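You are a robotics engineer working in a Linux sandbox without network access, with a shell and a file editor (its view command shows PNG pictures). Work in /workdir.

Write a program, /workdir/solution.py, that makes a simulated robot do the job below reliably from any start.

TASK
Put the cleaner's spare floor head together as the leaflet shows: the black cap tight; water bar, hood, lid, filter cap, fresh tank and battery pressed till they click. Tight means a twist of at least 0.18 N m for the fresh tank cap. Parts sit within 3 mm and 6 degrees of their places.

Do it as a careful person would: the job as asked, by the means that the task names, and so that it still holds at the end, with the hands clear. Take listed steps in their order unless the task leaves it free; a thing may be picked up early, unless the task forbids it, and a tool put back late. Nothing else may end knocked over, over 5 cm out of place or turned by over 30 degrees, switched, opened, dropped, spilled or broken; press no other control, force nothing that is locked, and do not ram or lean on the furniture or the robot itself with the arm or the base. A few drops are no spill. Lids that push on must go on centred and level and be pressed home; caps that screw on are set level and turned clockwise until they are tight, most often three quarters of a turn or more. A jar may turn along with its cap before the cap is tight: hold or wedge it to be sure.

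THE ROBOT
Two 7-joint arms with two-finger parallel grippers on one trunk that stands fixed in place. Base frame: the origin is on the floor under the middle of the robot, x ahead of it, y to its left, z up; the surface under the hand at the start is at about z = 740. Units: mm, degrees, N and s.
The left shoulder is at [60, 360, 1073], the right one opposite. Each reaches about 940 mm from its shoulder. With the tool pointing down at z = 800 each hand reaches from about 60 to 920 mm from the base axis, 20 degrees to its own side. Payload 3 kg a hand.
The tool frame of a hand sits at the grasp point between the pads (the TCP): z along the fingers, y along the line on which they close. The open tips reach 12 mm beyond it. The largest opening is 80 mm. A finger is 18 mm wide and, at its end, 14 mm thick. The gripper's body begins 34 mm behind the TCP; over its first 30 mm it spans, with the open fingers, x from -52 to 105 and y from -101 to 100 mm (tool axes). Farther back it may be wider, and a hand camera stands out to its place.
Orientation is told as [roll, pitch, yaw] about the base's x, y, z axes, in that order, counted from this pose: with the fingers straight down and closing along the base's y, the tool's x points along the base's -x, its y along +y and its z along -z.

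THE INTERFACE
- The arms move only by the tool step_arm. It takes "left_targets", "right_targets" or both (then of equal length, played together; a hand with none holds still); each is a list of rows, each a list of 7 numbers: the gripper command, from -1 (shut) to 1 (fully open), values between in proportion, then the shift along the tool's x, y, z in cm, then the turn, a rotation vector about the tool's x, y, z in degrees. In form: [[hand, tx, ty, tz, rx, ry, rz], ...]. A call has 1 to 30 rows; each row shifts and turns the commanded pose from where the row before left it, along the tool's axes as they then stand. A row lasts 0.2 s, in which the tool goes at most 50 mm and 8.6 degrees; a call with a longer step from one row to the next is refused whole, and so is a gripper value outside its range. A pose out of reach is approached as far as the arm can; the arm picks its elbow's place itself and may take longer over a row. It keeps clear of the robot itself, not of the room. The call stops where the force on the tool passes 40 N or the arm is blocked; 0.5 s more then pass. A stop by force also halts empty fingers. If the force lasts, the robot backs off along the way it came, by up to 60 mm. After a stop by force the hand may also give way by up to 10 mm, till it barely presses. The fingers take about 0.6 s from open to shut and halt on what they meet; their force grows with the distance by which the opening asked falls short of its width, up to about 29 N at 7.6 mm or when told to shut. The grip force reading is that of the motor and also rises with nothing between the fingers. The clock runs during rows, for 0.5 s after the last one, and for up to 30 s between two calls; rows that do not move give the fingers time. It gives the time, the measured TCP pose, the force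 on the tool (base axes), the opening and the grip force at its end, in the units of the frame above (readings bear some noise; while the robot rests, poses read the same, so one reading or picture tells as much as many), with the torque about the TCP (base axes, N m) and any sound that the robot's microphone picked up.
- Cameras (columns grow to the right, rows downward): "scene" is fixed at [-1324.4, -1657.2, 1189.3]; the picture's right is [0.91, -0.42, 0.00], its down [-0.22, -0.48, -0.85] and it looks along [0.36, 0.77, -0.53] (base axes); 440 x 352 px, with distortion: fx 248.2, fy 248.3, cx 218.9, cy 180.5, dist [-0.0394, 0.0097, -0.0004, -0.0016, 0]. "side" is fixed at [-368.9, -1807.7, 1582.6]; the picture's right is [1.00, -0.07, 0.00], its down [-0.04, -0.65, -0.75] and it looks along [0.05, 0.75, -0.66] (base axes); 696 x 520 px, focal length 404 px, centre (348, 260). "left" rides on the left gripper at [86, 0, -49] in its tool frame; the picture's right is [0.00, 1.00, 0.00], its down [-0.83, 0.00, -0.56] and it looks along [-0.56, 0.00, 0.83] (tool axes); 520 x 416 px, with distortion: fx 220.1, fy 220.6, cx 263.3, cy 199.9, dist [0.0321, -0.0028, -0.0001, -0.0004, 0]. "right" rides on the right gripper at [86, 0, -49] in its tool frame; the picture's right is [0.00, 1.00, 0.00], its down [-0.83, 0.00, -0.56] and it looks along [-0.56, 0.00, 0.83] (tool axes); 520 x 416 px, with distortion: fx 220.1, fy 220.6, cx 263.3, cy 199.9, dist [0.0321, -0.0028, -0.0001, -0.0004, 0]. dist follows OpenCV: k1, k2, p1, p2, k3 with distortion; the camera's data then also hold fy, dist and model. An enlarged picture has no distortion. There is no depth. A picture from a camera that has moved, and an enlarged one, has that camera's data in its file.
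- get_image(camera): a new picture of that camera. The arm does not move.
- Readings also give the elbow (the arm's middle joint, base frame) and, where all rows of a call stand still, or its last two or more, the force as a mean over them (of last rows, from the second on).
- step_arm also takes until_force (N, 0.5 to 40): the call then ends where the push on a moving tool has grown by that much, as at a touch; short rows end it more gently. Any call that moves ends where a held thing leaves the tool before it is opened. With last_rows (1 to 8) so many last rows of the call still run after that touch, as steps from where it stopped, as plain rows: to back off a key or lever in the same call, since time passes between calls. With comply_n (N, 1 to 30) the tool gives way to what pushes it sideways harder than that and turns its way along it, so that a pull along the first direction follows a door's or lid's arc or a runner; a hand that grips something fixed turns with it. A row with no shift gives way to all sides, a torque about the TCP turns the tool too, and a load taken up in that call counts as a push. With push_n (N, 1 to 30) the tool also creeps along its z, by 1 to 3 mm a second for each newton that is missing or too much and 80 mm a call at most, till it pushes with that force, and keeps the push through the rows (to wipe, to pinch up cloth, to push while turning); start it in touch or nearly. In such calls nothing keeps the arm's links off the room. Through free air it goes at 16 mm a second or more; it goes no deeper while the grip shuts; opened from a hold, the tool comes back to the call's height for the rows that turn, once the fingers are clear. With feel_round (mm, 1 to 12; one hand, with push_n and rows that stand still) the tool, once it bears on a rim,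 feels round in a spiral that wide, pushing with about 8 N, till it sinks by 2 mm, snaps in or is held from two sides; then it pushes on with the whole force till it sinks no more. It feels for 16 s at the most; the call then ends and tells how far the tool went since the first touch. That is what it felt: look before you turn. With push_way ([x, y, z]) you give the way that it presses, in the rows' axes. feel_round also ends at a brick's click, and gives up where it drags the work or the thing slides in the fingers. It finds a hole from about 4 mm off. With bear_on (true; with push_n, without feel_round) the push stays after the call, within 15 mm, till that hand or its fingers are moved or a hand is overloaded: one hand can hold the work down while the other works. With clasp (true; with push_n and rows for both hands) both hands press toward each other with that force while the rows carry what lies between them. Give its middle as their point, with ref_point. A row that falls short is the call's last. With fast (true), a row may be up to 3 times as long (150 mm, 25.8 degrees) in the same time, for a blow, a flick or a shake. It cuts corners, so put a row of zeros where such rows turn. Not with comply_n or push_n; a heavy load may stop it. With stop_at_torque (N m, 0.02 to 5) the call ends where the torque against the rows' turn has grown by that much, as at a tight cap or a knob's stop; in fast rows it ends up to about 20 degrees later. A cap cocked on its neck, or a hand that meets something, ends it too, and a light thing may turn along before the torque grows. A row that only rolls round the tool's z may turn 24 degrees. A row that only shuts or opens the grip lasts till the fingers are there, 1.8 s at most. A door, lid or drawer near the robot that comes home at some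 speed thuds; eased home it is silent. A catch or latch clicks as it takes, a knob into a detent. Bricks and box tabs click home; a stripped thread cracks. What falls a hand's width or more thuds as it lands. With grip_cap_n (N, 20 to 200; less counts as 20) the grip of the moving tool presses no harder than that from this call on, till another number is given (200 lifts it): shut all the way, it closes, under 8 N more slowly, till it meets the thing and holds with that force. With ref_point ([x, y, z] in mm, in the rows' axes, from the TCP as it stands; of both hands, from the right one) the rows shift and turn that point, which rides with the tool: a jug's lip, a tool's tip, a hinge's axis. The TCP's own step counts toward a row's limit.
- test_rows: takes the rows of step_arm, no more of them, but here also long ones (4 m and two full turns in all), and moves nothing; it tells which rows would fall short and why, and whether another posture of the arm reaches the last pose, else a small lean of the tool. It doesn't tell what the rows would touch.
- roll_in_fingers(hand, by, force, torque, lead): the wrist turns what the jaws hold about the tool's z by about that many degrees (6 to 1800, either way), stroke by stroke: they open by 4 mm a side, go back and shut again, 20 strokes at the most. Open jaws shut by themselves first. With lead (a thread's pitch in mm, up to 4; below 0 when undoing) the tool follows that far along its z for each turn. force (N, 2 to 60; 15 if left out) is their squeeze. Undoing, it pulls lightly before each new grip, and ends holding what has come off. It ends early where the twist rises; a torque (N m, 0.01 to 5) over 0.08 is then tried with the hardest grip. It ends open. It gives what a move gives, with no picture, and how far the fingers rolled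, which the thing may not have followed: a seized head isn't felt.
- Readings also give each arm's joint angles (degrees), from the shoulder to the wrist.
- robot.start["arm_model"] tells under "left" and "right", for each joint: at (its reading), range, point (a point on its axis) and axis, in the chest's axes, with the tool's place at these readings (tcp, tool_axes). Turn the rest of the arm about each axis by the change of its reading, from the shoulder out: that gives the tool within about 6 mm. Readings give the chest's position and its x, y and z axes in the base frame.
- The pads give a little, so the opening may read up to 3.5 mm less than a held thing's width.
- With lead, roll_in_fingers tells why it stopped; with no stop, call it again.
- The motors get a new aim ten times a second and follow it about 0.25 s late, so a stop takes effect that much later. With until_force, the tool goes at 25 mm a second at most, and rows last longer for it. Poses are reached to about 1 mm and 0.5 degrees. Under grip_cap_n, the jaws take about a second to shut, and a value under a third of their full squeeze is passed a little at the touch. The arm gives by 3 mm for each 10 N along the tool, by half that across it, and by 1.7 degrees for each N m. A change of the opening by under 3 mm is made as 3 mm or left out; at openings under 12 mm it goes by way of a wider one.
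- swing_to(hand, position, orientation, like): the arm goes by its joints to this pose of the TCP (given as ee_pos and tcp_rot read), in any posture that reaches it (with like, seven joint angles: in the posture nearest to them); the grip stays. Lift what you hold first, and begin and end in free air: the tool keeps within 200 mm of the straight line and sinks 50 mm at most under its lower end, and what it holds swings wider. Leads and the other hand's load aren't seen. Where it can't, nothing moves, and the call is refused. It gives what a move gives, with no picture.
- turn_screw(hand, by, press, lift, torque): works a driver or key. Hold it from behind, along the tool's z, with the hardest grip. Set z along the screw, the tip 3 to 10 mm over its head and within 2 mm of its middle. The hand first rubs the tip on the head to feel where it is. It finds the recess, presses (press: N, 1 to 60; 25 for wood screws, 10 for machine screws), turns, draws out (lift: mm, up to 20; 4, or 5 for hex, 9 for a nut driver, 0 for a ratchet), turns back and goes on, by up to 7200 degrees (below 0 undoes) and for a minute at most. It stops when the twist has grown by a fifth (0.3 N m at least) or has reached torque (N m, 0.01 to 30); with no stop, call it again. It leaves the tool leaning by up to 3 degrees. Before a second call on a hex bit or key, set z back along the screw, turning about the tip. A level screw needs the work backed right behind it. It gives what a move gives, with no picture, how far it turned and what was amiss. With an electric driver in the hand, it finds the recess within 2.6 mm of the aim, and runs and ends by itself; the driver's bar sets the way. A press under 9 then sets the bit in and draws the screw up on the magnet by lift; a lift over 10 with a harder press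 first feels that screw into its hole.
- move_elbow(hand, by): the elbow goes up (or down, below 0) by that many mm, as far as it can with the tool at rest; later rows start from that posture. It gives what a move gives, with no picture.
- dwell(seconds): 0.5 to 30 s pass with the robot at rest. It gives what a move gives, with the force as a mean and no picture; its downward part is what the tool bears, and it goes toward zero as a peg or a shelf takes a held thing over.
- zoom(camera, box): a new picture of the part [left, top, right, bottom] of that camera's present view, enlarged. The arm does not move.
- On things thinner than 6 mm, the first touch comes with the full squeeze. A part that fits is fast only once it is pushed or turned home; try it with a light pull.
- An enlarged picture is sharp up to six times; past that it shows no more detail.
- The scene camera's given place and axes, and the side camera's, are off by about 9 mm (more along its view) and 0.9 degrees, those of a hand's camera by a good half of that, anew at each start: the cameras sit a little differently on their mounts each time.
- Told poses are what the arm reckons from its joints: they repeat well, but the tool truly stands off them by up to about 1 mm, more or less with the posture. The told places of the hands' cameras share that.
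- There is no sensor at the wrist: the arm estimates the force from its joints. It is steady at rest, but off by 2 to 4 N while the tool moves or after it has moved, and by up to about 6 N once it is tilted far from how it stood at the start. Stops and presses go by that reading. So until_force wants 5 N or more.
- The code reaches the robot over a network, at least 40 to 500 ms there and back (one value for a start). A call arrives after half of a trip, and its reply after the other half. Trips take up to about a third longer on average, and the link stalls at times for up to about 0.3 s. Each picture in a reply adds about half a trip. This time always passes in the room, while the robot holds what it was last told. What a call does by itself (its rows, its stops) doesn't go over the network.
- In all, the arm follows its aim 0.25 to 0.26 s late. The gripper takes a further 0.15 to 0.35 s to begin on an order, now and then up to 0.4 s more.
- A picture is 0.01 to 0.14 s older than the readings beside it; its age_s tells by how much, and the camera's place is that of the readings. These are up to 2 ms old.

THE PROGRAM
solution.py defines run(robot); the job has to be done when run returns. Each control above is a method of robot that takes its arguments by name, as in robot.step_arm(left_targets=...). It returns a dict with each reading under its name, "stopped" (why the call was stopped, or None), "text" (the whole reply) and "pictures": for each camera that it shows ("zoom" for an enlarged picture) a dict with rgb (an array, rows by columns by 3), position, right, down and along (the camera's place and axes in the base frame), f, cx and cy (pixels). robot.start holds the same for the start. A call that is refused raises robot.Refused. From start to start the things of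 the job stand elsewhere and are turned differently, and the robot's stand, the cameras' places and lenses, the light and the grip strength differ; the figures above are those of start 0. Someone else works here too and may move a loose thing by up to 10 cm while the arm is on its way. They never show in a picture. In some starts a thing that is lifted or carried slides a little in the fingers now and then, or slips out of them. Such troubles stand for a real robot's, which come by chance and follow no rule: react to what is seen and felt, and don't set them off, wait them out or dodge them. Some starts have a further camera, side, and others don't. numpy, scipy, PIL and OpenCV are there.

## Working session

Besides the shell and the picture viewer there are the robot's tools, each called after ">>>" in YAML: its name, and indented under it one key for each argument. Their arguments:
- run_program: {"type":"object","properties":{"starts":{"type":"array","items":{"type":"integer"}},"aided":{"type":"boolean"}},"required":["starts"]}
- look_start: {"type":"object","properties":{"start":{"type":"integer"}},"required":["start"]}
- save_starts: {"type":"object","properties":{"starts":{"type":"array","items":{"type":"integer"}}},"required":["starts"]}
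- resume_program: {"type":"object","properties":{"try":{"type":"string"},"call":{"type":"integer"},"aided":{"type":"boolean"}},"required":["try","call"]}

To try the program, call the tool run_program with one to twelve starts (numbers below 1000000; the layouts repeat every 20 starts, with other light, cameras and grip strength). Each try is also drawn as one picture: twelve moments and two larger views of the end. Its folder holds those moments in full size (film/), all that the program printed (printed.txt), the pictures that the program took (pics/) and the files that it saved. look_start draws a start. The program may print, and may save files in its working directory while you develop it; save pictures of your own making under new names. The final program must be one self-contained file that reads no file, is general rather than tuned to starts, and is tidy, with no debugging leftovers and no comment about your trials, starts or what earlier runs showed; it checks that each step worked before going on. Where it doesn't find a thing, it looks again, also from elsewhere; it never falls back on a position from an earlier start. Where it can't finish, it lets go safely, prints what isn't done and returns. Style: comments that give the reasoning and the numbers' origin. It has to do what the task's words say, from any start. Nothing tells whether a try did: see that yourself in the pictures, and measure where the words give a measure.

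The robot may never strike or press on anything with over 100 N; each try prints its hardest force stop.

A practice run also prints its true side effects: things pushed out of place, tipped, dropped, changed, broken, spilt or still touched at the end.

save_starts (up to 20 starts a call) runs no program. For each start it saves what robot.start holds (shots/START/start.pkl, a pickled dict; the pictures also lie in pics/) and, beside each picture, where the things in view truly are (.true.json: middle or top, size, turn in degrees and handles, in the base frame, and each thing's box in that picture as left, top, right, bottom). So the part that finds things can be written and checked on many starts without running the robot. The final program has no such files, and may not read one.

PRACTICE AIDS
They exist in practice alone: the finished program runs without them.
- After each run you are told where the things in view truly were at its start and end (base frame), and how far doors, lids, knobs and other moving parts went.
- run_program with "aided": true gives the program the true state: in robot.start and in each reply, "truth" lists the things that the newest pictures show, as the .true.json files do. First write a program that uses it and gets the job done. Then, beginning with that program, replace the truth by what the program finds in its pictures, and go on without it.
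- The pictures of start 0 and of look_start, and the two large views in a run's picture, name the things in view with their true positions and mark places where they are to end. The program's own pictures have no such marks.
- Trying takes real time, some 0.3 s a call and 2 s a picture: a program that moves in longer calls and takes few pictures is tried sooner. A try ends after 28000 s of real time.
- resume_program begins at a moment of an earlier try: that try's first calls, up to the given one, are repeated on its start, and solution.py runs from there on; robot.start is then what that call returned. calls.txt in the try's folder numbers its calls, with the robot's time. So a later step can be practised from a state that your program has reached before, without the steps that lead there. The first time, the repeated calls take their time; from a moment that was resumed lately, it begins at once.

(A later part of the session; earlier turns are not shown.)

```bash
cd /workdir && wc -l src/*.py && grep -n "smoke\|CHANCE" src/*.py && grep -n "onward" src/5_parts.py
```

```text
    94 src/1_geometry.py
   239 src/2_shapes.py
   458 src/3_vision.py
   250 src/4_arm.py
   188 src/5_parts.py
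   917 src/6_job.py
  2146 total
src/2_shapes.py:166:    dirty=Model([block(28, 48, 4.4, [(0, 0), (0, 78), (1.8, 78), (1.8, 4)], 'smoke'),
src/2_shapes.py:167:                 block(28.2, 48.2, 4.4, [(0, 67.6), (0, 73.9)], 'smoke', OPEN)]),
src/3_vision.py:8:    tyre=(4.55, .03, .02), mesh=(4.2, .03, 0), grey=(4.8, -.01, -.01), smoke=(4.65, .01, .05),
src/6_job.py:9:CHANCE = .1                             # a search scores up to this by chance, and 0.2 to 0.7 on the right thing
src/6_job.py:201:        enough = max(.6 * part.score, CHANCE + .01)
src/6_job.py:216:        if score < CHANCE:
src/6_job.py:870:        poor = [part for part in self.parts if part.score < CHANCE + .03]
src/6_job.py:878:        if self.chassis.score < CHANCE:
173:    onward: 'Plan' = None   # the other arm's share, if that takes the part over in the air
```

```bash
cd /workdir && cat src/3_vision.py
```

```text
# ------------------------------------------------------------------------------------------------ vision

# A colour is (brightness, red over green, green over blue), all as logarithms, so that shade changes
# only the first. The wooden top fills most of a view and so gives each camera's colour cast.
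WOOD = np.array([.26, .37])
COLOURS = dict(
    slate=(4.1, 0, -.02), steel=(4.4, .02, .01), lid=(4.2, .02, 0), black=(3.7, .02, 0), base=(3.8, .01, 0),
    tyre=(4.55, .03, .02), mesh=(4.2, .03, 0), grey=(4.8, -.01, -.01), smoke=(4.65, .01, .05),
    white=(5.1, .02, .04), hub=(5.0, .03, .04), fleece=(5.1, 0, .03), milk=(5.1, .02, -.03), paper=(5.0, .03, .07),
    teal=(4.3, -.7, 0), blue=(4.5, -.37, -.39), orange=(4.3, .6, .6), yellow=(4.4, .17, .9), red=(4.55, .9, .11),
    green=(4.55, -.65, .49))


def remembered(count):
    """Keeps so many of a method's latest results in its object's dictionary 'known'."""
    def wrap(method):
        def recall(self, *arguments):
            known = self.known.setdefault(method, {})
            known[arguments] = known.pop(arguments) if arguments in known else method(self, *arguments)
            if len(known) > count:
                del known[next(iter(known))]
            return known[arguments]
        return recall
    return wrap


def sample(image, pixels):
    return cv2.remap(image, np.asarray(pixels, np.float32), None, cv2.INTER_LINEAR)


class View:
    """A picture, with its camera's pose and lens."""

    def __init__(self, picture, place=None, cast=(0, 0)):
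        self.rgb, self.pose, self.cast = picture['rgb'], place, cast
        self.focus = np.array([picture['f'], picture.get('fy', picture['f'])])
        self.centre = np.array([picture['cx'], picture['cy']])
        self.distortion = picture.get('dist', [0] * 5)
        self.size = np.array(self.rgb.shape[1::-1])
        self.free = np.ones(self.rgb.shape[:2], np.uint8)       # 0 where the hand is in the way
        self.known = {}

    @property
    def eye(self):
        return self.pose[:3, 3]

    def local(self, points):
        return (np.asarray(points, float) - self.eye) @ self.pose[:3, :3]

    def project(self, points):
        local = self.local(points)
        depth = np.maximum(local[..., 2], 1e-3)
        x, y = local[..., 0] / depth, local[..., 1] / depth
        k1, k2, p1, p2, k3 = self.distortion
        if k1:
            r = np.minimum(x * x + y * y, 4)        # the lens polynomial holds only near the picture
            gain = 1 + r * (k1 + r * (k2 + r * k3))
            x, y = x * gain + 2 * p1 * x * y + p2 * (r + 2 * x * x), y * gain + p1 * (r + 2 * y * y) + 2 * p2 * x * y
        return np.stack([x, y], -1) * self.focus + self.centre

    def inside(self, pixels, margin=0):
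        return ((pixels >= margin) & (pixels <= self.size - 1 - margin)).all(-1)

    def is_free(self, pixels):
        column, row = pixels.round().astype(int).T
        return self.free[row, column] > 0

    def blank(self, points):
        """Leave out what the hull of the points hides."""
        points = points[self.local(points)[:, 2] > 1]
        if len(points):
            cv2.fillConvexPoly(self.free, cv2.convexHull(self.project(points).round().astype(np.int32)), 0)

    @cached_property
    def smooth(self):
        return cv2.GaussianBlur(self.rgb.astype(np.float32), (0, 0), .7)

    @cached_property
    def contrast(self):
        """What edges are sought in: log brightness and two log colour ratios, with dark grain damped."""
        return np.log(self.smooth + 20) @ np.float32([[.33, 1.2, 0], [.34, -1.2, -1.2], [.33, 0, 1.2]])

    @cached_property
    def tones(self):
        return np.log(self.smooth + 8) @ np.float32([[1 / 3, 1, 0], [1 / 3, -1, 1], [1 / 3, 0, -1]])

    def colour_cast(self):
        """How far the wood's tint is off its usual one. The paler of the brownish pixels are tray or gloss,
        so a mean shift climbs to the commonest tint from among the deepest fifth."""
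        tints = self.tones[self.free > 0][:, 1:]
        along, across = (x[self.free > 0] for x in self.tint_along(WOOD))
        brown = (abs(along - norm(WOOD)) < .28) & (abs(across) < .15)
        if not brown.any():
            return np.zeros(2)
        mode = np.median(tints[brown & (along >= np.percentile(along[brown], 80))], 0)
        for width in (.06, .05, .04, .04, .04, .04):
            mode = np.average(tints, 0, np.exp(-((tints - mode) ** 2).sum(1) / 2 / width ** 2))
        return mode - WOOD

    def tint_along(self, tint):
        """Each pixel's tint along a given one, and across it."""
        a, b = unit(np.array(tint))
        tints = self.tones[..., 1:] - self.cast
        return tints @ [a, b], tints @ [b, -a]

    @cached_property
    def ground(self):
        """How well each pixel passes for wood or tray, plus a little for anything else."""
        along, across = self.tint_along(WOOD)
        return .05 + np.exp(-(((along - np.clip(along, .15, .5)) / .04) ** 2 + (across / .045) ** 2
                              + ((self.tones[..., 0] - 4.65) / .5) ** 2) / 2)

    @remembered(4)
    def likeness(self, colour):
        """From 0 to 1 for each pixel: how much better it passes for this colour than for the ground."""
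        brightness, *tint = COLOURS[colour]
        strength, darker = norm(tint), self.tones[..., 0] - brightness
        if strength < .2:
            miss = (((self.tones[..., 1:] - self.cast - tint) / .05) ** 2).sum(-1) + (darker / .35) ** 2
        else:
            # Gloss pales a strong colour, but pale orange would be wood.
            along, across = self.tint_along(tint)
            allowed = np.clip(along, strength * (.8 if colour == 'orange' else .45), 2 * strength)
            miss = ((along - allowed) / .06) ** 2 + (across / (.04 + .12 * abs(along))) ** 2 + (darker / .8) ** 2
        like = np.exp(-miss / 2)
        return (like / (like + self.ground)).astype(np.float32)

    def depth_map(self, points, cell):
        """The distance to the nearest of the points, in square cells of so many pixels."""
        pixels = self.project(points)
        seen = self.inside(pixels)
        column, row = (pixels[seen] / cell).astype(int).T
        width, height = (self.size / cell).astype(int) + 1
        nearest = np.full(width * height, 1e4, np.float32)
        np.minimum.at(nearest, row * width + column, norm(points[seen] - self.eye, axis=1).astype(np.float32))
        return nearest.reshape(height, width)

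    def cover(self, points):
        """A depth map, in cells of 2 pixels, of a sparse cloud whose points are spread to 2.5 mm."""
        points = points[self.local(points)[:, 2] > 20]
        spread = 2.5 * self.focus[0] / self.local(points)[:, 2] / 2
        spread = np.ceil(1.3 ** np.ceil(np.log(spread) / np.log(1.3))).astype(int)     # a few sizes do
        nearest = self.depth_map(points[:0], 2)
        for size in np.unique(spread):
            depths = self.depth_map(points[spread == size], 2)
            nearest = np.minimum(nearest, cv2.erode(depths, np.ones((size, size), np.uint8)))
        return nearest

    def visible_edges(self, model, place, cover=None):
        """The model's edge points, about 4 pixels apart, that nothing hides: itself, the cover or the hand."""
        points, sight = apply(place, model.edge), apply(inv(place), self.eye) - model.edge
        pixels, ranges, sight = self.project(points), norm(sight, axis=1), unit(sight)
        left, right = (model.left * sight).sum(1), (model.right * sight).sum(1)
        i = np.flatnonzero(np.where(model.sharp, np.maximum(left, right) > .03, left * right < 0)
                           & self.inside(pixels, 3) & (abs((model.tangent * sight).sum(1)) < .95))
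        if not len(i):
            return i
        scale = self.focus[0] / max(np.percentile(self.local(points[i])[:, 2], 10), 20)
        i, cell = i[::max(1, int(4 / scale))], 1.25 * model.step * scale
        own = cv2.dilate(self.depth_map(apply(place, model.skin - .4 * model.normal), cell),
                         cv2.getStructuringElement(cv2.MORPH_CROSS, (3, 3)))
        seen = self.is_free(pixels[i]) & (ranges[i] < own[tuple((pixels[i, ::-1] / cell).astype(int).T)] + 1)
        if cover is not None:
            seen &= ranges[i] < cover[tuple((pixels[i, ::-1] / 2).astype(int).T)] + 6
        return i[seen]

    def find_edges(self, points, tangents, reach, keep=10):
        """Search across each model edge, so many mm either way, for the strongest edges of the picture.
        Gives the direction of search in space, the finds' offsets and strengths, and the mm in a pixel."""
        pixels = self.project(points)
        slope = np.stack([self.project(points + step) - pixels for step in np.eye(3) * .1], -1) * 10
        along = unit(np.einsum('nij,nj->ni', slope, tangents))
        across = along[:, ::-1] * [1, -1]
        direction = np.einsum('ni,nij->nj', across, slope)
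        grain = 1 / norm(direction, axis=1)
        half = max(int(np.ceil(reach / np.median(grain))), 2) + 2
        steps = np.arange(-half, half + 1)
        line = pixels[:, None] + across[:, None] * steps[:, None]
        profile = sum(cv2.remap(self.contrast, (line + along[:, None] * side).astype(np.float32), None,
                                cv2.INTER_LINEAR, borderMode=cv2.BORDER_REPLICATE) for side in (-1.5, 0, 1.5)) / 3
        rise = norm(profile[:, 2:] - profile[:, :-2], axis=2)
        before, peak, after = rise[:, :-2], rise[:, 1:-1], rise[:, 2:]
        # A step of 6 % counts half; beyond that, contrast tells little more.
        strength = np.where((peak > before) & (peak >= after), peak ** 2 / (peak ** 2 + .06 ** 2), 0)
        offset = (steps[2:-2] + .5 * (before - after) / np.minimum(before - 2 * peak + after, -1e-6)) * grain[:, None]
        strength, offset = (np.pad(x, ((0, 0), (0, keep))) for x in (strength, np.where(strength > 0, offset, 0)))
        best = np.argsort(-strength, 1)[:, :keep]
        return unit(direction), np.take_along_axis(offset, best, 1), np.take_along_axis(strength, best, 1), grain


def balanced(groups):
    """Weights by which a thing's few end edges count nearly as much as its many long ones."""
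    weights = (np.bincount(groups)[groups] + 3.0) ** -.75
    return weights / weights.sum()


def agreement(slopes, offsets, strengths, weights, reach, tolerance):
    """A quick function that tells, for many trial moves at once, the share of edges that they meet."""
    some = slice(None, None, len(slopes) // 600 + 1)
    slopes, weights = slopes[some], weights[some] / weights[some].sum()
    grid = np.arange(-reach - tolerance, reach + tolerance, tolerance / 3)
    table = (strengths[some, :, None] * np.exp(-((offsets[some, :, None] - grid) / tolerance) ** 2 / 2)).max(1)

    def share(moves):
        cells = np.clip(((moves @ slopes.T - grid[0]) * 3 / tolerance + .5).astype(int), 0, len(grid) - 1)
        return table[np.arange(len(slopes)), cells] @ weights
    return share


def best_move(share, spread):
    """A random search, ever narrower about the best trials, with a slight liking for small moves."""
    def score(moves):
        return share(moves) - .004 * ((moves / spread) ** 2).sum(-1)
    random = np.random.default_rng(0)
    moves = random.normal(size=(3000, 6)) * spread * random.uniform(.2, 1.5, (3000, 1))
    moves = moves[np.argsort(-score(moves))[:24]]
    for width in (.4, .25, .15, .08):
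        trials = moves[:, None] + random.normal(size=(24, 60, 6)) * spread * width * np.linspace(0, 1.5, 60)[:, None]
        moves = trials[np.arange(24), score(trials).argmax(1)]
    return moves[score(moves).argmax()]


def refine(slopes, offsets, strengths, grain, spread, expected, widths):
    """Least squares with soft matches, over narrowing widths. Gives the move and how well each edge is met."""
    move, prior = np.zeros(len(spread)), np.diag(1 / np.square(spread))
    for width in widths:
        variance = width ** 2 + (grain / 2) ** 2
        match = strengths * np.exp(-(offsets - (slopes @ move)[:, None]) ** 2 / (2 * variance[:, None]))
        total = match.sum(1)
        # An edge may have no match at all (0.15); neighbours along an edge err together (0.1).
        weight = .1 * total / (total + .15) / variance
        target = (match * offsets).sum(1) / np.maximum(total, 1e-12)
        move = np.linalg.solve((slopes.T * weight) @ slopes + prior, slopes.T @ (weight * target) + prior @ expected)
    return move, match.max(1)


def model_edges(view, model, place, cover, reach):
    """find_edges for a model. Also gives the points, and their groups for weighing."""
    i = view.visible_edges(model, place, cover)
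    if len(i) < 8:
        return None
    points, sight = apply(place, model.edge[i]), apply(inv(place), view.eye) - model.edge[i]
    direction, offsets, strengths, grain = view.find_edges(points, model.tangent[i] @ place[:3, :3].T, reach)
    outline = (((model.left[i] * sight).sum(1) > 0) != ((model.right[i] * sight).sum(1) > 0)) & ~model.printed[i]
    if model.bold:
        # A bold colour has to end at the outline: that tells a comb's end from its teeth.
        outward = np.sign(((model.left[i] + model.right[i]) @ place[:3, :3].T * direction).sum(1))
        step = (outward * np.maximum(2.5 * grain, 1))[:, None]
        beside = (points[:, None] + direction[:, None] * at[..., None] for at in (offsets - step, offsets + step))
        inner, outer = (sample(view.likeness(model.bold), view.project(side)) for side in beside)
        coloured = outline & (model.edge_colour[i] == model.bold)
        strengths[coloured] *= np.clip(.25 + 1.5 * (inner - outer), .2, 1)[coloured]
    return points, direction, offsets, strengths, grain, model.group[i] + 6 * outline


def fit(things, views, spread, reach, fine, hiding=None, frame=None):
    """Lay things, (model, pose) pairs that move as one, on the pictures' edges.

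    spread is how far they may be off (x, y, z and turns about them, in the given frame), reach how far
    edges are sought, fine the last matching width, and hiding a cloud of what may stand before them.
    Gives the move, to be put before their poses, and the share of edges met: about a half to three
    quarters for a thing that is there, a quarter or less by chance."""
    model, place = things[0]
    frame = pose(apply(place, model.middle)) if frame is None else frame
    # A seventh unknown lets the model grow by its own error, a quarter mm, which would else read as depth.
    spread, moved, move = np.r_[spread, .25 / norm(model.size)], np.zeros(7), np.eye(4)
    covers = [None if hiding is None else view.cover(hiding) for view in views]
    tolerance = max(reach / 8, 1.5 * fine)
    for stage, span in enumerate((reach, 2.5 * tolerance, 3 * fine)):
        rows = []
        for view, cover in zip(views, covers):
            for model, place in things:
                found = model_edges(view, model, move @ place, cover, span)
                if found:
                    points, direction, *finds = found
                    turning = np.radians(np.cross(points - frame[:3, 3], direction))
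                    growing = ((points - apply(move @ place, model.middle)) * direction).sum(1)
                    rows.append((np.c_[direction @ frame[:3, :3], turning @ frame[:3, :3], growing], *finds))
        if not rows:
            return move, 0.0
        slopes, offsets, strengths, grain, groups = map(np.concatenate, zip(*rows))
        if stage == 0:
            share = agreement(slopes[:, :6], offsets, strengths, balanced(groups), reach, tolerance)
            step = best_move(share, spread[:6])
        else:
            step, met = refine(slopes, offsets, strengths, grain, spread, -moved, np.linspace(span / 3, fine, 4))
        moved[:6] += step[:6]
        move = frame @ nudge(step) @ inv(frame) @ move
    return move, met @ balanced(groups)


def colour_match(model, place, views, region=True):
    """From 0 to 1: how well the pictures show the model's colours, over a region of its skin.
    Small patches count by the root of their area, so that a stripe or a band matters."""
    some = np.flatnonzero(np.broadcast_to(region, len(model.skin)))
    some = some[::len(some) // 700 + 1]
    points, normals, sums = apply(place, model.skin[some]), model.normal[some] @ place[:3, :3].T, {}
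    for view in views:
        pixels, facing = view.project(points), (unit(view.eye - points) * normals).sum(1)
        i = np.flatnonzero(view.inside(pixels, 1) & (facing > 0))
        if len(i):
            cell = 2.5 * view.focus[0] / max(view.local(points[i])[:, 2].mean(), 20)
            nearest = view.depth_map(apply(place, model.skin), cell)[tuple((pixels[i, ::-1] / cell).astype(int).T)]
            i = i[(norm(points[i] - view.eye, axis=1) < nearest + 5) & view.is_free(pixels[i])]
        for colour in set(model.colour[some[i]]):
            j = i[model.colour[some[i]] == colour]
            like = view.likeness(colour)[tuple(pixels[j, ::-1].round().astype(int).T)]
            sums[colour] = sums.get(colour, 0) + np.array([like @ facing[j], facing[j].sum()])
    total = sum(area ** .5 for _, area in sums.values()) + 1e-9
    return sum(like / area ** .5 for like, area in sums.values()) / total


def explained(model, place, view):
    """The share of the picture's strong edges, within a model's outline, that lie on edges of the model.
    An upturned cap meets all the edges of an upright one, and shows its hollow besides."""
    rise = sum((cv2.Sobel(view.contrast, -1, *order, scale=.25) ** 2).sum(-1) for order in ((1, 0), (0, 1)))
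    outline, lines = np.zeros((2, *rise.shape), np.uint8)
    cv2.fillConvexPoly(outline, cv2.convexHull(view.project(apply(place, model.skin[::5])).astype(np.int32)), 1)
    pixels = view.project(apply(place, model.edge[view.visible_edges(model, place)]))
    lines[tuple(pixels[:, ::-1].round().astype(int).T)] = 1
    width = max(int(2 * view.focus[0] / norm(view.eye - place[:3, 3])) + 1, 5)      # 1 mm to either side
    strong = (rise > .15 ** 2) * outline * view.free
    return (strong * cv2.dilate(lines, np.ones((width, width)))).sum() / (strong.sum() + 1)


class Sweep:
    """Pictures from above, laid onto level planes over a stretch of the table. What truly lies in a plane
    falls on the same cells in all of them, so a model can be slid over the stack to find its like."""
    CELL, PLANES_APART = 3.0, 6.0

    def __init__(self, views, low, high):
        self.views, self.low = views, np.array(low, float)
        self.xy = np.stack(np.meshgrid(*(np.arange(a, b, self.CELL) for a, b in zip(low, high)), indexing='ij'), -1)
        self.shape, self.known = self.xy.shape[:2], {}

    @remembered(2)
    def grain(self, colour):
        """Each view's edges as complex numbers of twice their angle, so that dark-light and light-dark are
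        alike. Given a colour, only its outline counts, and no pattern within."""
        grains = []
        for view in self.views:
            image = .5 * view.likeness(colour) if colour else view.contrast
            dx, dy = (np.atleast_3d(cv2.Sobel(image, -1, *order, scale=.25)) for order in ((1, 0), (0, 1)))
            edges = ((dx + 1j * dy) ** 2).sum(-1)
            edges /= abs(edges) + .1 ** 2
            blur = max(.6, 1.3 * view.focus[0] / (view.eye[2] - TABLE))
            grains.append(cv2.GaussianBlur(np.dstack([edges.real, edges.imag]).astype(np.float32), (0, 0), blur))
        return grains

    @remembered(4)
    def plane(self, level):
        """Each view's pixels for the cells of a plane, and its say there: the steeper, the more."""
        points = np.dstack([self.xy, np.full(self.shape, TABLE + level * self.PLANES_APART)])
        pixels = [view.project(points).astype(np.float32) for view in self.views]
        says = [sample(view.free.astype(np.float32), at) * (unit(view.eye - points)[..., 2] ** 4).astype(np.float32)
                for view, at in zip(self.views, pixels)]
        return pixels, says / (sum(says) + .05)

    @remembered(24)
    def edges(self, level, colour):
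        total = 0
        for grain, pixels, say in zip(self.grain(colour), *self.plane(level)):
            edges = sample(grain, pixels) @ np.complex64([1, 1j])
            normal = np.sqrt(edges)
            x, y = (d[..., 0] * normal.real + d[..., 1] * normal.imag for d in np.gradient(pixels, axis=(0, 1)))
            total = total + say * abs(edges) * (x + 1j * y) ** 2 / (x * x + y * y + 1e-9)
        return total

    @remembered(24)
    def likeness(self, level, colour):
        return sum(say * sample(view.likeness(colour), pixels)
                   for view, pixels, say in zip(self.views, *self.plane(level)))

    def covered(self, points, margin=0):
        """The cells under the hull of the points, and a margin of so many round it."""
        cells = ((points[:, :2] - self.low) / self.CELL).round().astype(np.int32)
        mask = cv2.fillConvexPoly(np.zeros(self.shape, np.uint8), cv2.convexHull(cells[:, ::-1].copy()), 1)
        return cv2.dilate(mask, np.ones((2 * margin + 1,) * 2)) > 0

    def scan(self, model, rest, floor, yaws):
        """Slide the model, resting so at this height, over all cells in each yaw of a range. Gives the
        best score for each cell, and a function for the pose that goes with it."""
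        skin = model.skin @ rest.T
        foot = np.r_[(skin.min(0) + skin.max(0))[:2] / 2, skin[:, 2].min() - floor]
        skin, edge, tangent = skin - foot, model.edge @ rest.T - foot, model.tangent @ rest.T
        radius = norm(skin[:, :2], axis=1).max()

        # Of what shows from above, 90 edge points and 50 of the skin stand for the model.
        def column(points):
            return tuple((points[:, :2] / 2 + radius / 2 + 2).round().astype(int).T)
        top = np.zeros((int(radius) + 6,) * 2)
        np.maximum.at(top, column(skin), skin[:, 2])
        left, right = model.left @ rest[2], model.right @ rest[2]
        lines = np.flatnonzero(np.where(model.sharp, np.maximum(left, right) > .3, (left > 0) != (right > 0))
                               & ~model.printed & (abs(tangent[:, 2]) < .6) & (edge[:, 2] < floor + 130)
                               & (edge[:, 2] > cv2.erode(top, np.ones((3, 3)))[column(edge)] - 1))
        lines = lines[np.searchsorted(np.cumsum(balanced(model.group[lines])), np.linspace(.005, .995, 90))]
        faces = np.flatnonzero((model.normal @ rest[2] > .3) & (skin[:, 2] > top[column(skin)] - 3 - model.step)
                               & (skin[:, 2] < floor + 130))
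        faces = np.random.default_rng(0).choice(faces, 50)
        margin, padded = int(radius / self.CELL) + 2, {}

        def under(point, layer, colour):
            level = round((point[2] - TABLE) / self.PLANES_APART)
            key = layer, level, colour
            if key not in padded:
                padded[key] = np.pad(layer(level, colour), margin)
            i, j = (point[:2] / self.CELL).round().astype(int) + margin
            return padded[key][i:i + self.shape[0], j:j + self.shape[1]]
        best, best_yaw = np.full(self.shape, -1.0), np.zeros(self.shape)
        step = np.clip(230 / radius, 2, 12)        # the model's rim moves 4 mm from one yaw to the next
        for yaw in np.linspace(*yaws, int(np.ptp(yaws) / step) + 1, endpoint=False):
            turned = turn('z', yaw).T
            normals = (-(tangent[lines] @ turned @ [1, -1j, 0]) ** 2).astype(np.complex64)
            edges = np.max([sum(under(point, self.edges, c) * n for point, n in zip(edge[lines] @ turned, normals)).real
                            for c in {None, model.bold}], 0)
            colours = sum(under(point, self.likeness, c) for point, c in zip(skin[faces] @ turned, model.colour[faces]))
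            score = edges / len(lines) * (colours / len(faces) + .2)
            best_yaw[score > best], best = yaw, np.maximum(best, score)
        return best, lambda i, j: pose([*self.xy[i, j], 0], turn('z', best_yaw[i, j])) @ pose(-foot, rest)


# The hand camera in the tool frame as the task gives it, and the ends of the straight edges of a finger
# that it sees, with the fingers shut.
MOUNT = pose((86, 0, -49), turn('xyz', [-34.23, 0, 90]))
FINGER_EDGES = np.array([
    [(6.8, 2.1, 11), (8.1, 11.9, 10.4)], [(9.3, 9.2, 9), (9.55, 9.15, -4)],
    [(7.5, 7.75, -6.4), (-8, 7.75, -6.4)], [(-8.05, 2, -5.9), (-8.1, 6.5, -6)],
    [(9.35, 14.2, 7.5), (9.45, 14.2, -4.5)], [(9.55, 15.5, -6.35), (10.85, 23.5, -20.3)],
    [(-8.25, 7.75, -6.45), (-9, 12.95, -15.45)], [(11.05, 25, -23), (11.05, 25.05, -29)]])


def find_mount(shots):
    """Where the camera truly sits on the hand, from (view, opening) pairs that show the fingers. It may be
    some 6 mm and 0.6 degrees off its given place, far more than the seats allow. Also gives the share met."""
    def finds(mount, reach):
        rows = []
        for view, opening in shots:
            starts, ends = (np.r_[x, x * [1, -1, 1]] for x in (FINGER_EDGES + [0, opening / 2, 0]).transpose(1, 0, 2))
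            points = np.concatenate([starts + t * (ends - starts) for t in np.linspace(.05, .95, 10)])
            view.pose = mount
            seen = view.inside(view.project(points), 3)
            direction, *rest = view.find_edges(points[seen], np.tile(unit(ends - starts), (10, 1))[seen], reach, 14)
            direction = direction @ mount[:3, :3]
            rows.append((-np.c_[direction, np.radians(np.cross(view.local(points[seen]), direction))], *rest))
        return [np.concatenate(x) for x in zip(*rows)]
    slopes, offsets, strengths, _ = finds(MOUNT, 22)
    shifts = np.stack(np.meshgrid(*[np.arange(-19.5, 20, 1.5)] * 3), -1).reshape(-1, 3)
    share = agreement(slopes[:, :3], offsets, strengths, np.ones(len(slopes)), 22, 1.0)
    mount = MOUNT @ pose(shifts[share(shifts).argmax()])
    for reach, widths in ((3, (1.5, 1.2, 1, 1)), (2, (.8, .6, .5, .5)), (1.5, (.5, .4, .3)),
                          (1, (.3, .2, .15)), (1, (.15, .1, .1, .1))):
        given = inv(mount) @ MOUNT
        step, met = refine(*finds(mount, reach), [6] * 3 + [.6] * 3, np.r_[given[:3, 3], rotvec(given[:3, :3])], widths)
        mount = mount @ nudge(step)
    return mount, met.mean()
```

```bash
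cd /workdir && sed -n 1,330p src/6_job.py
```

```text
# ----------------------------------------------------------------------------------------------- the job

SURVEY = dict(left=[(480, 100), (690, 100), (690, 450), (480, 450)], right=[(480, -250), (690, -250)])
ELSEWHERE = (-40, 50), (30, -50)        # shifts of those viewpoints that bare what the fingers hid
WORK_TOP = (230, -560), (1020, 700)     # all that the arms reach, and room for the leaflet behind it
TALLEST = 92                            # the top of the tallest loose part, over the table
MEETING = (450, 0, 1040)                # before the chest, where level hands still pass over the assembly
SPIN, STROKE = 165, 30                  # degrees that the cap is turned at a time: by the fingertips, and gripped
CHANCE = .1                             # a search scores up to this by chance, and 0.2 to 0.7 on the right thing
OFF_PLACE, OFF_TURN = 3, 5              # beyond these a part is not in its place; the task allows 3 and 6


class Job:
    def __init__(self, robot):
        self.rig = Rig(robot)
        self.arms = [Arm(self.rig, name) for name in ('left', 'right')]
        counts = [key for key, _, _ in STEPS]
        self.parts = [Part(key) for key in KINDS for _ in range(counts.count(key) or 1)]
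        self.chassis = self.parts[0]
        self.failed = []            # tool poses at which the present step went wrong
        self.searches = 0           # how often the present step found no grip, and all was sought anew
        self.laid = None            # the arm that has let go of a part in its seat, and that part
        self.clicks_due = 0         # the count of clicks once the present step is done
        self.cap_twist = 0          # N m that the black cap has borne
        self.ground = None          # points on the things as they stood: between those there is table

    # ---- what is where

    def cloud(self, but=(), near=None):
        """Points on all known things, or on those within a hand's reach of a place."""
        known = [part for part in self.parts if part.pose is not None and part not in but]
        points = np.concatenate([np.zeros((0, 3))] + [part.points(1 if part.key == 'leaflet' else 3) for part in known])
        return points if near is None else points[norm(points[:, :2] - near[:2], axis=1) < 320]

    def loose(self, key=None):
        return [part for part in self.parts if part.kind.grips and part.seat is None and key in (None, part.key)]

    def fitted(self):
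        return [part for part in self.parts if part is self.chassis or part.seat is not None]

    def move_chassis(self, place):
        self.chassis.pose = place
        for part in self.fitted()[1:]:
            part.pose = place @ part.seat

    # ---- getting about

    def cross(self, arm, goal):
        """Up, over and down, no higher than is needed to pass 20 mm above all that lies by the way.
        Tells whether the arm got there with its elbow up."""
        start, way = arm.aim, goal[:2, 3] - arm.aim[:2, 3]
        body = corners(hand_boxes(80)).reshape(-1, 3)
        if arm.load:
            body = np.r_[body, apply(arm.load.pose, arm.load.part.model.skin[::50])]
        height, ends = -np.inf, [start, goal]
        if (leans(start) or leans(goal)) and (norm(way) > 100 or angle(start, goal) > 30):
            ends[1:1] = map(upright, (start, goal))     # a leaning hand taken round would swing the elbow down
        if norm(way) > 15 or angle(start, goal) > 10:
            points = self.cloud([arm.load.part] if arm.load else [])
            aside = cKDTree([tool[:2, 3] for tool in arm.route(start, goal, step=15)]).query(points[:, :2])[0]
            order = np.argsort(aside)
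            # On a longer way any loose part may have been put there since it was seen.
            tops = np.maximum.accumulate(np.r_[TABLE + (TALLEST - 10 if norm(way) > 60 else 20), points[order, 2]])
            rolls = range(0, 360, 45) if angle(start, goal) > 30 else [0]
            body = np.concatenate([body @ (end[:3, :3] @ turn('z', roll)).T for end in ends for roll in rolls])
            height = (tops[np.searchsorted(aside[order], norm(body[:, :2], axis=1) + 15)] + 20 - body[:, 2]).max()
        over = [lifted(end, max(height - end[2, 3], 0)) for end in ends]
        stopped = arm.go(*[b for a, b in zip([start] + over, over) if not np.allclose(a, b, atol=.01)], goal, goal)
        if not stopped and 3 < distance(arm.pose, goal) < 15:      # half a degree astray makes 5 mm on a long way
            stopped = arm.go(goal, goal)
        if stopped:
            self.failed.append(goal)
            raise Trouble(stopped)
        arm.lift_elbow()
        return distance(arm.pose, goal) < 5 and angle(arm.pose, goal) < 4 and arm.twist < ASKEW

    def travel(self, arm, goal):
        """Go to a pose. If the arm gets into a twist on the way, set it right and go once more."""
        if not self.cross(arm, goal):
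            say('TROUBLE twist', arm.read('joint angles').round(), show(goal))  #DEV
            self.park(arm, untwist=True)
            if not self.cross(arm, goal):
                self.failed.append(goal)
                raise Trouble('the arm does not get there')

    def park(self, arm, untwist=False):
        """Take an arm out to its side, over everything. There it is safe to swing it into a good posture."""
        goal = pose((400, 500 * np.sign(arm.shoulder[1]), 1080), DOWN)
        try:
            there = distance(arm.pose, goal) < 20 or self.cross(arm, goal)
        except Trouble:
            there = False
            arm.rise(goal[2, 3] - arm.aim[2, 3])
        if untwist or not there:
            arm.swing_to(goal)

    def make_way_for(self, arm):
        for other in self.arms:
            if other is not arm:
                self.park(other)

    def within_reach(self, arm, tool):
        """A pose for looking, shifted as far as the arm's reach and the things about it demand."""
        back = 15 * unit((arm.shoulder - tool[:3, 3]) * [1, 1, 0])
        points = self.cloud([arm.load.part] if arm.load else [], tool[:3, 3])
        for _ in range(25):
            tool = arm.unfolded(tool)
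            if clearance(tool, 80, points) < 10:
                tool = shifted(tool, back + 15 * UP)
            elif arm.span(tool) > 2 * FOLDED and arm.solve(shifted(tool, -back)) is None:
                tool = shifted(tool, back)
            else:
                break
        return tool

    # ---- finding things

    def look_down(self, arm, xy, height):
        """A picture from over a point. Leaning the hand by 24 degrees leaves the camera 10 off the vertical."""
        rotation = turn('y', 24) @ DOWN
        arm.opening = arm.opening if arm.load else 80
        self.travel(arm, self.within_reach(arm, pose([*xy, height] - rotation @ MOUNT[:3, 3], rotation)))
        if arm.mount is MOUNT and not arm.calibrate():
            arm.go(arm.aim @ pose(rotation=turn('z', 30)))      # in other light, against another background
            arm.calibrate()
        view = arm.look()
        if arm.load:
            view.blank(apply(arm.pose @ arm.load.pose, arm.load.part.model.skin[::10]))
        return view

    def survey(self, offset=(0, 0)):
        """Pictures of the whole work top, from where the hand still passes over the leaflet."""
        views = []
        for arm in self.arms:
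            self.make_way_for(arm)
            views += [self.look_down(arm, np.add(xy, offset), 1110) for xy in SURVEY[arm.name]]
        return views

    @staticmethod
    def match(model, place, views, spread, reach, fine, hiding=None):
        """Fit a model. Gives its pose, the share of edges met, and a score that counts its colours too."""
        move, met = fit([(model, place)], views, spread, reach, fine, hiding)
        return move @ place, met, met * (colour_match(model, move @ place, views) + .2)

    def best_find(self, part, model, sweep, fallen=False):
        """The likeliest pose of a thing in a sweep, where no other is known to stand, and its score."""
        free = np.ones((2, *sweep.shape), np.uint8)         # on the table, and on the chassis
        built = self.fitted()
        for other in self.parts:
            if other.pose is not None and other is not part and not (part is self.chassis and other in built):
                for layer in free[:1 if other in built else 2]:
                    layer[sweep.covered(other.points(7), margin=1)] = 0
        for place in part.ruled_out:
            free[:, norm(sweep.xy - place[:2], axis=2) < 12] = 0
        floor = TABLE + {'chassis': 8, 'leaflet': 0}.get(part.key, TRAY - 1)
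        # The leaflet faces the robot; half a turn of a twofold part shows all that there is to see.
        upright = (-140, -40) if part.key == 'leaflet' else (0, {0: 0, 1: 360, 2: 180}[part.kind.fold])
        rests = [LEVEL, *part.kind.lies, *(part.kind.falls if fallen else ())]
        ways = [(rest, level) for rest in rests for level in ((0, 1) if fallen else (0,))]
        scans = [sweep.scan(model, rest, TABLE + 22 if level else floor, upright if rest is LEVEL else (0, 360))
                 for rest, level in ways]
        scores = np.array([score * (free[1] > free[0] if level else free[0])
                           for (score, _), (_, level) in zip(scans, ways)])
        finds, top = [(0, None)], scores.max()
        for _ in range(6 if fallen else 3):
            way, i, j = np.unravel_index(scores.argmax(), scores.shape)
            score, place = scores[way, i, j], scans[way][1](i, j)
            if score <= max(.6 * top, 0):
                break
            scores[way, max(i - 4, 0):i + 5, max(j - 4, 0):j + 5] = 0
            tilt, yaw = 6 if fallen else 1.5, min(10, 300 / norm(model.size))
            # Only its stripe tells the hood's front from its back.
            for guess in [place, place @ pose(rotation=turn('z', 180))][:2 if part.key == 'hood' else 1]:
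                found, _, quality = self.match(model, guess, sweep.views, (3, 3, 2, tilt, tilt, yaw), 8, .6)
                # Things mostly stand as they are fitted, and some look much the same upside down.
                finds.append((quality * score ** .5 * (1 if ways[way][0] is LEVEL else .87), found))
        return max(finds, key=lambda find: find[0])

    def find_all(self, parts, fallen=False, offset=(0, 0)):
        """Search the whole work top for these parts. Gives the last one's score."""
        sweep, score = Sweep(self.survey(offset), *WORK_TOP), 0
        for part in parts:
            part.pose = None
        for part in parts:
            score, part.pose = self.best_find(part, part.model, sweep, fallen)
            part.score = part.score or score
        say('found', *[f'{p.key}:{p.score:.2f}' for p in parts])  #DEV
        for view in sweep.views: debug('survey', view, [(p.model, p.pose) for p in parts if p.pose is not None])  #DEV
        return score

    def sweep_round(self, arm, place):
        """Three nearer pictures about a place. A thing may have been moved by 100 mm, or have rolled."""
        self.make_way_for(arm)
        views = [self.look_down(arm, place[:2] + offset, 1030) for offset in ((-10, -70), (90, 0), (-10, 70))]
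        return Sweep(views, place[:2] - 240, place[:2] + 240)

    def find_again(self, arm, part, fallen=False):
        """Look for a part about where it last was; failing that, everywhere and lying any way."""
        sweep = self.sweep_round(arm, part.middle)
        score, part.pose = self.best_find(part, part.model, sweep, fallen)
        enough = max(.6 * part.score, CHANCE + .01)
        if score < enough and not fallen:
            score, part.pose = self.best_find(part, part.model, sweep, True)
        say(' again', part.key, round(score, 2), part.pose is not None and show(part.pose))  #DEV
        for view in sweep.views[:2] * (part.pose is not None): debug('again', view, [(part.model, part.pose)])  #DEV
        if score < enough and self.find_all([part], True, ELSEWHERE[0]) < enough:
            part.ruled_out = part.ruled_out[-1:]        # it may have been ruled out where it is
        part.just_found = True

    def find_chassis_again(self, arm):
        built = [solid.at(part.seat[:3, 3], part.seat[:3, :3])
                 for part in self.fitted()[1:] for solid in part.model.solids]
        sweep = self.sweep_round(arm, self.chassis.middle)
        score, place = self.best_find(self.chassis, Model(self.chassis.model.solids + built, 1.5), sweep)
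        say(' chassis again', round(score, 2), show(inv(self.chassis.pose) @ place))  #DEV
        if score < CHANCE:
            raise Trouble('the chassis is not to be seen')
        self.move_chassis(place)

    def look_over(self, arm, part, near, unlike=None):
        """A close picture of a part, with the hand 75 mm over it and turned as near as may be to a pose.
        A long part goes across the picture, so that both its ends show."""
        spot = np.r_[part.middle[:2], max(part.points(10)[:, 2].max() + 75, TABLE + TALLEST + 20)]
        yaws = np.arange(0, 360, 30) + np.degrees(np.arctan2(-near[0, 1], near[1, 1]))
        if part.model.size[0] > 99:
            yaws = np.degrees(np.arctan2(part.pose[1, 0], part.pose[0, 0])) + np.array([90, -90, 60, -60, 120, -120])
        tools = [arm.unfolded(pose(spot, turn('z', yaw) @ DOWN)) for yaw in yaws]
        tools = [tool for tool in tools if unlike is None or angle(tool, unlike) > 75]
        points = self.cloud((), spot)
        options = [(angle(tool, near) / 100 + 3 * abs(tool[:3, 0] @ part.pose[:3, 0]) * (part.model.size[0] > 99), tool)
                   for tool in tools if clearance(tool, 80, points) > 5]
        tool = self.easiest(arm, options, 0)[1]
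        arm.opening = 80
        self.travel(arm, self.within_reach(arm, min(tools, key=lambda t: angle(t, near))) if tool is None else tool)
        return arm.look(np.r_[part.points(20), part.middle + (CORNERS - .5) * [110, 110, 0]])

    def sight(self, arm, part, near):
        """Make sure of a part just before it is taken, for it may have been moved."""
        model, believed, just_found, part.just_found = part.model, part.pose, part.just_found, False
        views, hiding = [self.look_over(arm, part, near)], self.cloud([part], part.middle)
        place, met, score = self.match(model, believed, views, (3, 3, 1, 1, 1, 3), 8, .3, hiding)
        if part.key == 'hood' or just_found or place[2, 2] < .7:
            ways = [(place, met, score)]
            ways += [self.match(model, flip, views, (3, 3, 1, 1, 1, 2), 8, .3, hiding) for flip in part.flips(place)]
            merits = [its_score * explained(model, way, views[0]) * (its_met > .36) for way, its_met, its_score in ways]
            say(' flips', [(round(f[0][2, 2]), round(float(f[1]), 2), round(float(f[2]), 2)) for f in ways], np.round(merits, 2))  #DEV
            if max(merits) > 1.15 * merits[0]:
                part.pose = ways[np.argmax(merits)][0]
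                raise Trouble('it lies the other way round')
        # Pushed along its length a part still meets most edges, but its colour is missing at one end.
        long = model.size.argmax()
        along, end = model.skin[:, long], min(20, model.size[long] / 5)
        ends = [colour_match(model, place, views, region)
                for region in (along < along.min() + end, along > along.max() - end)]
        whole = model.size[long] < 70 or min(ends) > .4 * colour_match(model, place, views)
        say(' seen', show(inv(believed) @ place), round(met, 2), round(score, 2), np.round(ends, 2))  #DEV
        debug('pick ' + part.key, views[0], [(model, place)])  #DEV
        if met > .36 and score > .17 and whole and distance(place, believed) < 5:
            part.pose = place
        elif not just_found or met < .28:
            if just_found:
                part.ruled_out.append(part.middle)
            self.find_again(arm, part)
            raise Trouble('it is not where it was')
        return views

    def sight_chassis(self, view, about):
        """Correct the chassis' pose by all of the assembly that shows. Gives the share met and the shift."""
        hiding, things = self.cloud((), about), [(part.model, part.pose) for part in self.fitted()]
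        move, met = fit(things, [view], (2, 2, .7, .2, .2, 1), 6, .2, hiding, pose(about))
        self.move_chassis(move @ self.chassis.pose)
        debug('assembly', view, [(p.model, p.pose) for p in self.fitted()], hiding)  #DEV
        return met, norm(apply(move, about) - about)

    # ---- planning

    def easiest(self, arm, options, headroom):
        """Of (cost, tool pose) options, the cheapest once the arm's strain is added: a long reach, a wrist
        near the end of its roll, and a twisted arm. It has to reach so much higher too."""
        best = np.inf, None
        for cost, tool in sorted(options, key=lambda option: option[0]):
            if cost >= best[0]:
                break
            joints = arm.solve(tool)
            if joints is not None and arm.solve(lifted(tool, headroom), joints) is not None:
                cost += (max(0, norm(tool[:2, 3] - arm.shoulder[:2]) - 550) / 150) ** 2
                cost += ((joints[6] - arm.limits[6].mean()) / 160) ** 4 + (joints[4] / 55) ** 4 + (joints[2] / 20) ** 4
                cost += 15 * sum(norm(tool[:2, 3] - bad[:2, 3]) < 30 and angle(tool, bad) < 12 for bad in self.failed)
                best = min(best, (cost, tool), key=lambda option: option[0])
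        return best

    @staticmethod
    def with_room(options, opening, points, floor=TABLE + TRAY):
        """The options at which the hand fits and leans by 63 degrees at most. Tightness and lean cost more."""
        rated = [(cost, tool, clearance(tool, opening, points, floor)) for cost, tool in options if tool[2, 2] < -.45]
        return [(cost + 12 / room + 20 * (1 + tool[2, 2]), tool) for cost, tool, room in rated if room > .5]

    def plan(self, part, goals, choice, ignoring=()):
        """The best way to take a part to one of some (cost, pose) goals in one grip, or None."""
        if not goals:
            return None
        here, there = (self.cloud([part, *ignoring], apply(at, part.model.middle)) for at in (part.pose, goals[0][1]))
        plans = []
        for grip in choice[::1 if part.kind.fold == 1 else 2]:      # a twin stands for the hand turned round
            places = [(cost, goal @ grip.tool) for cost, goal in goals if (goal @ grip.tool)[2, 2] < -.45]
            picks = places and self.with_room([(0, tool) for tool in part.tools_for(grip)], grip.span + 3, here)
            if picks and grip.span < 75 and gap_to_points(grip.tool, grip.width + 7, part.model.skin[::3]) > .5:
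                places = self.with_room(places, grip.width + 6, there)
                for arm in self.arms:
                    a, pick = self.easiest(arm, picks, 90)
                    b, place = self.easiest(arm, places, part.kind.mouth + 40)
                    if np.isfinite(a + b):
                        plans.append(Plan(a + b + grip.cost, part, arm, grip, pick, place))
        return min(plans, key=lambda plan: plan.cost, default=None)

    def plan_fitting(self, part, seat, ignoring=()):
        drops, twins = part.kind.drops, part.twins(self.chassis.pose @ seat)
        goals = [(.3 * (drop - drops[0]), lifted(twin, drop)) for drop in drops for twin in twins]
        return self.plan(part, goals, part.kind.grips, ignoring)

    def free_spots(self, part, sweep, count=5, arm=None):
        """Some places, well apart, where the table or a tray is bare and flat enough to set a part on.
        Given an arm, they lie 100 mm inside what it reaches with the tool pointing down."""
        radius, half_width = norm(part.model.size[:2]) / 2, part.model.size[:2].min() / 2
        room = cKDTree(self.cloud([part])[::5, :2]).query(sweep.xy)[0]
        span = int(2 * min(radius, 60) / sweep.CELL) + 3
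        rough = cv2.dilate(cv2.blur(abs(sweep.edges(1, None)).astype(np.float32), (3, 3)), np.ones((span, span)))
        cost = 10 * rough + 20 / np.clip(room - radius, 10, 80) + np.maximum(radius + 10 - room, 0) / 15
        cost += norm(sweep.xy - self.chassis.middle[:2], axis=2) / 400
        cost[~sweep.covered(self.ground) | (room < half_width + 15)] = np.inf
```

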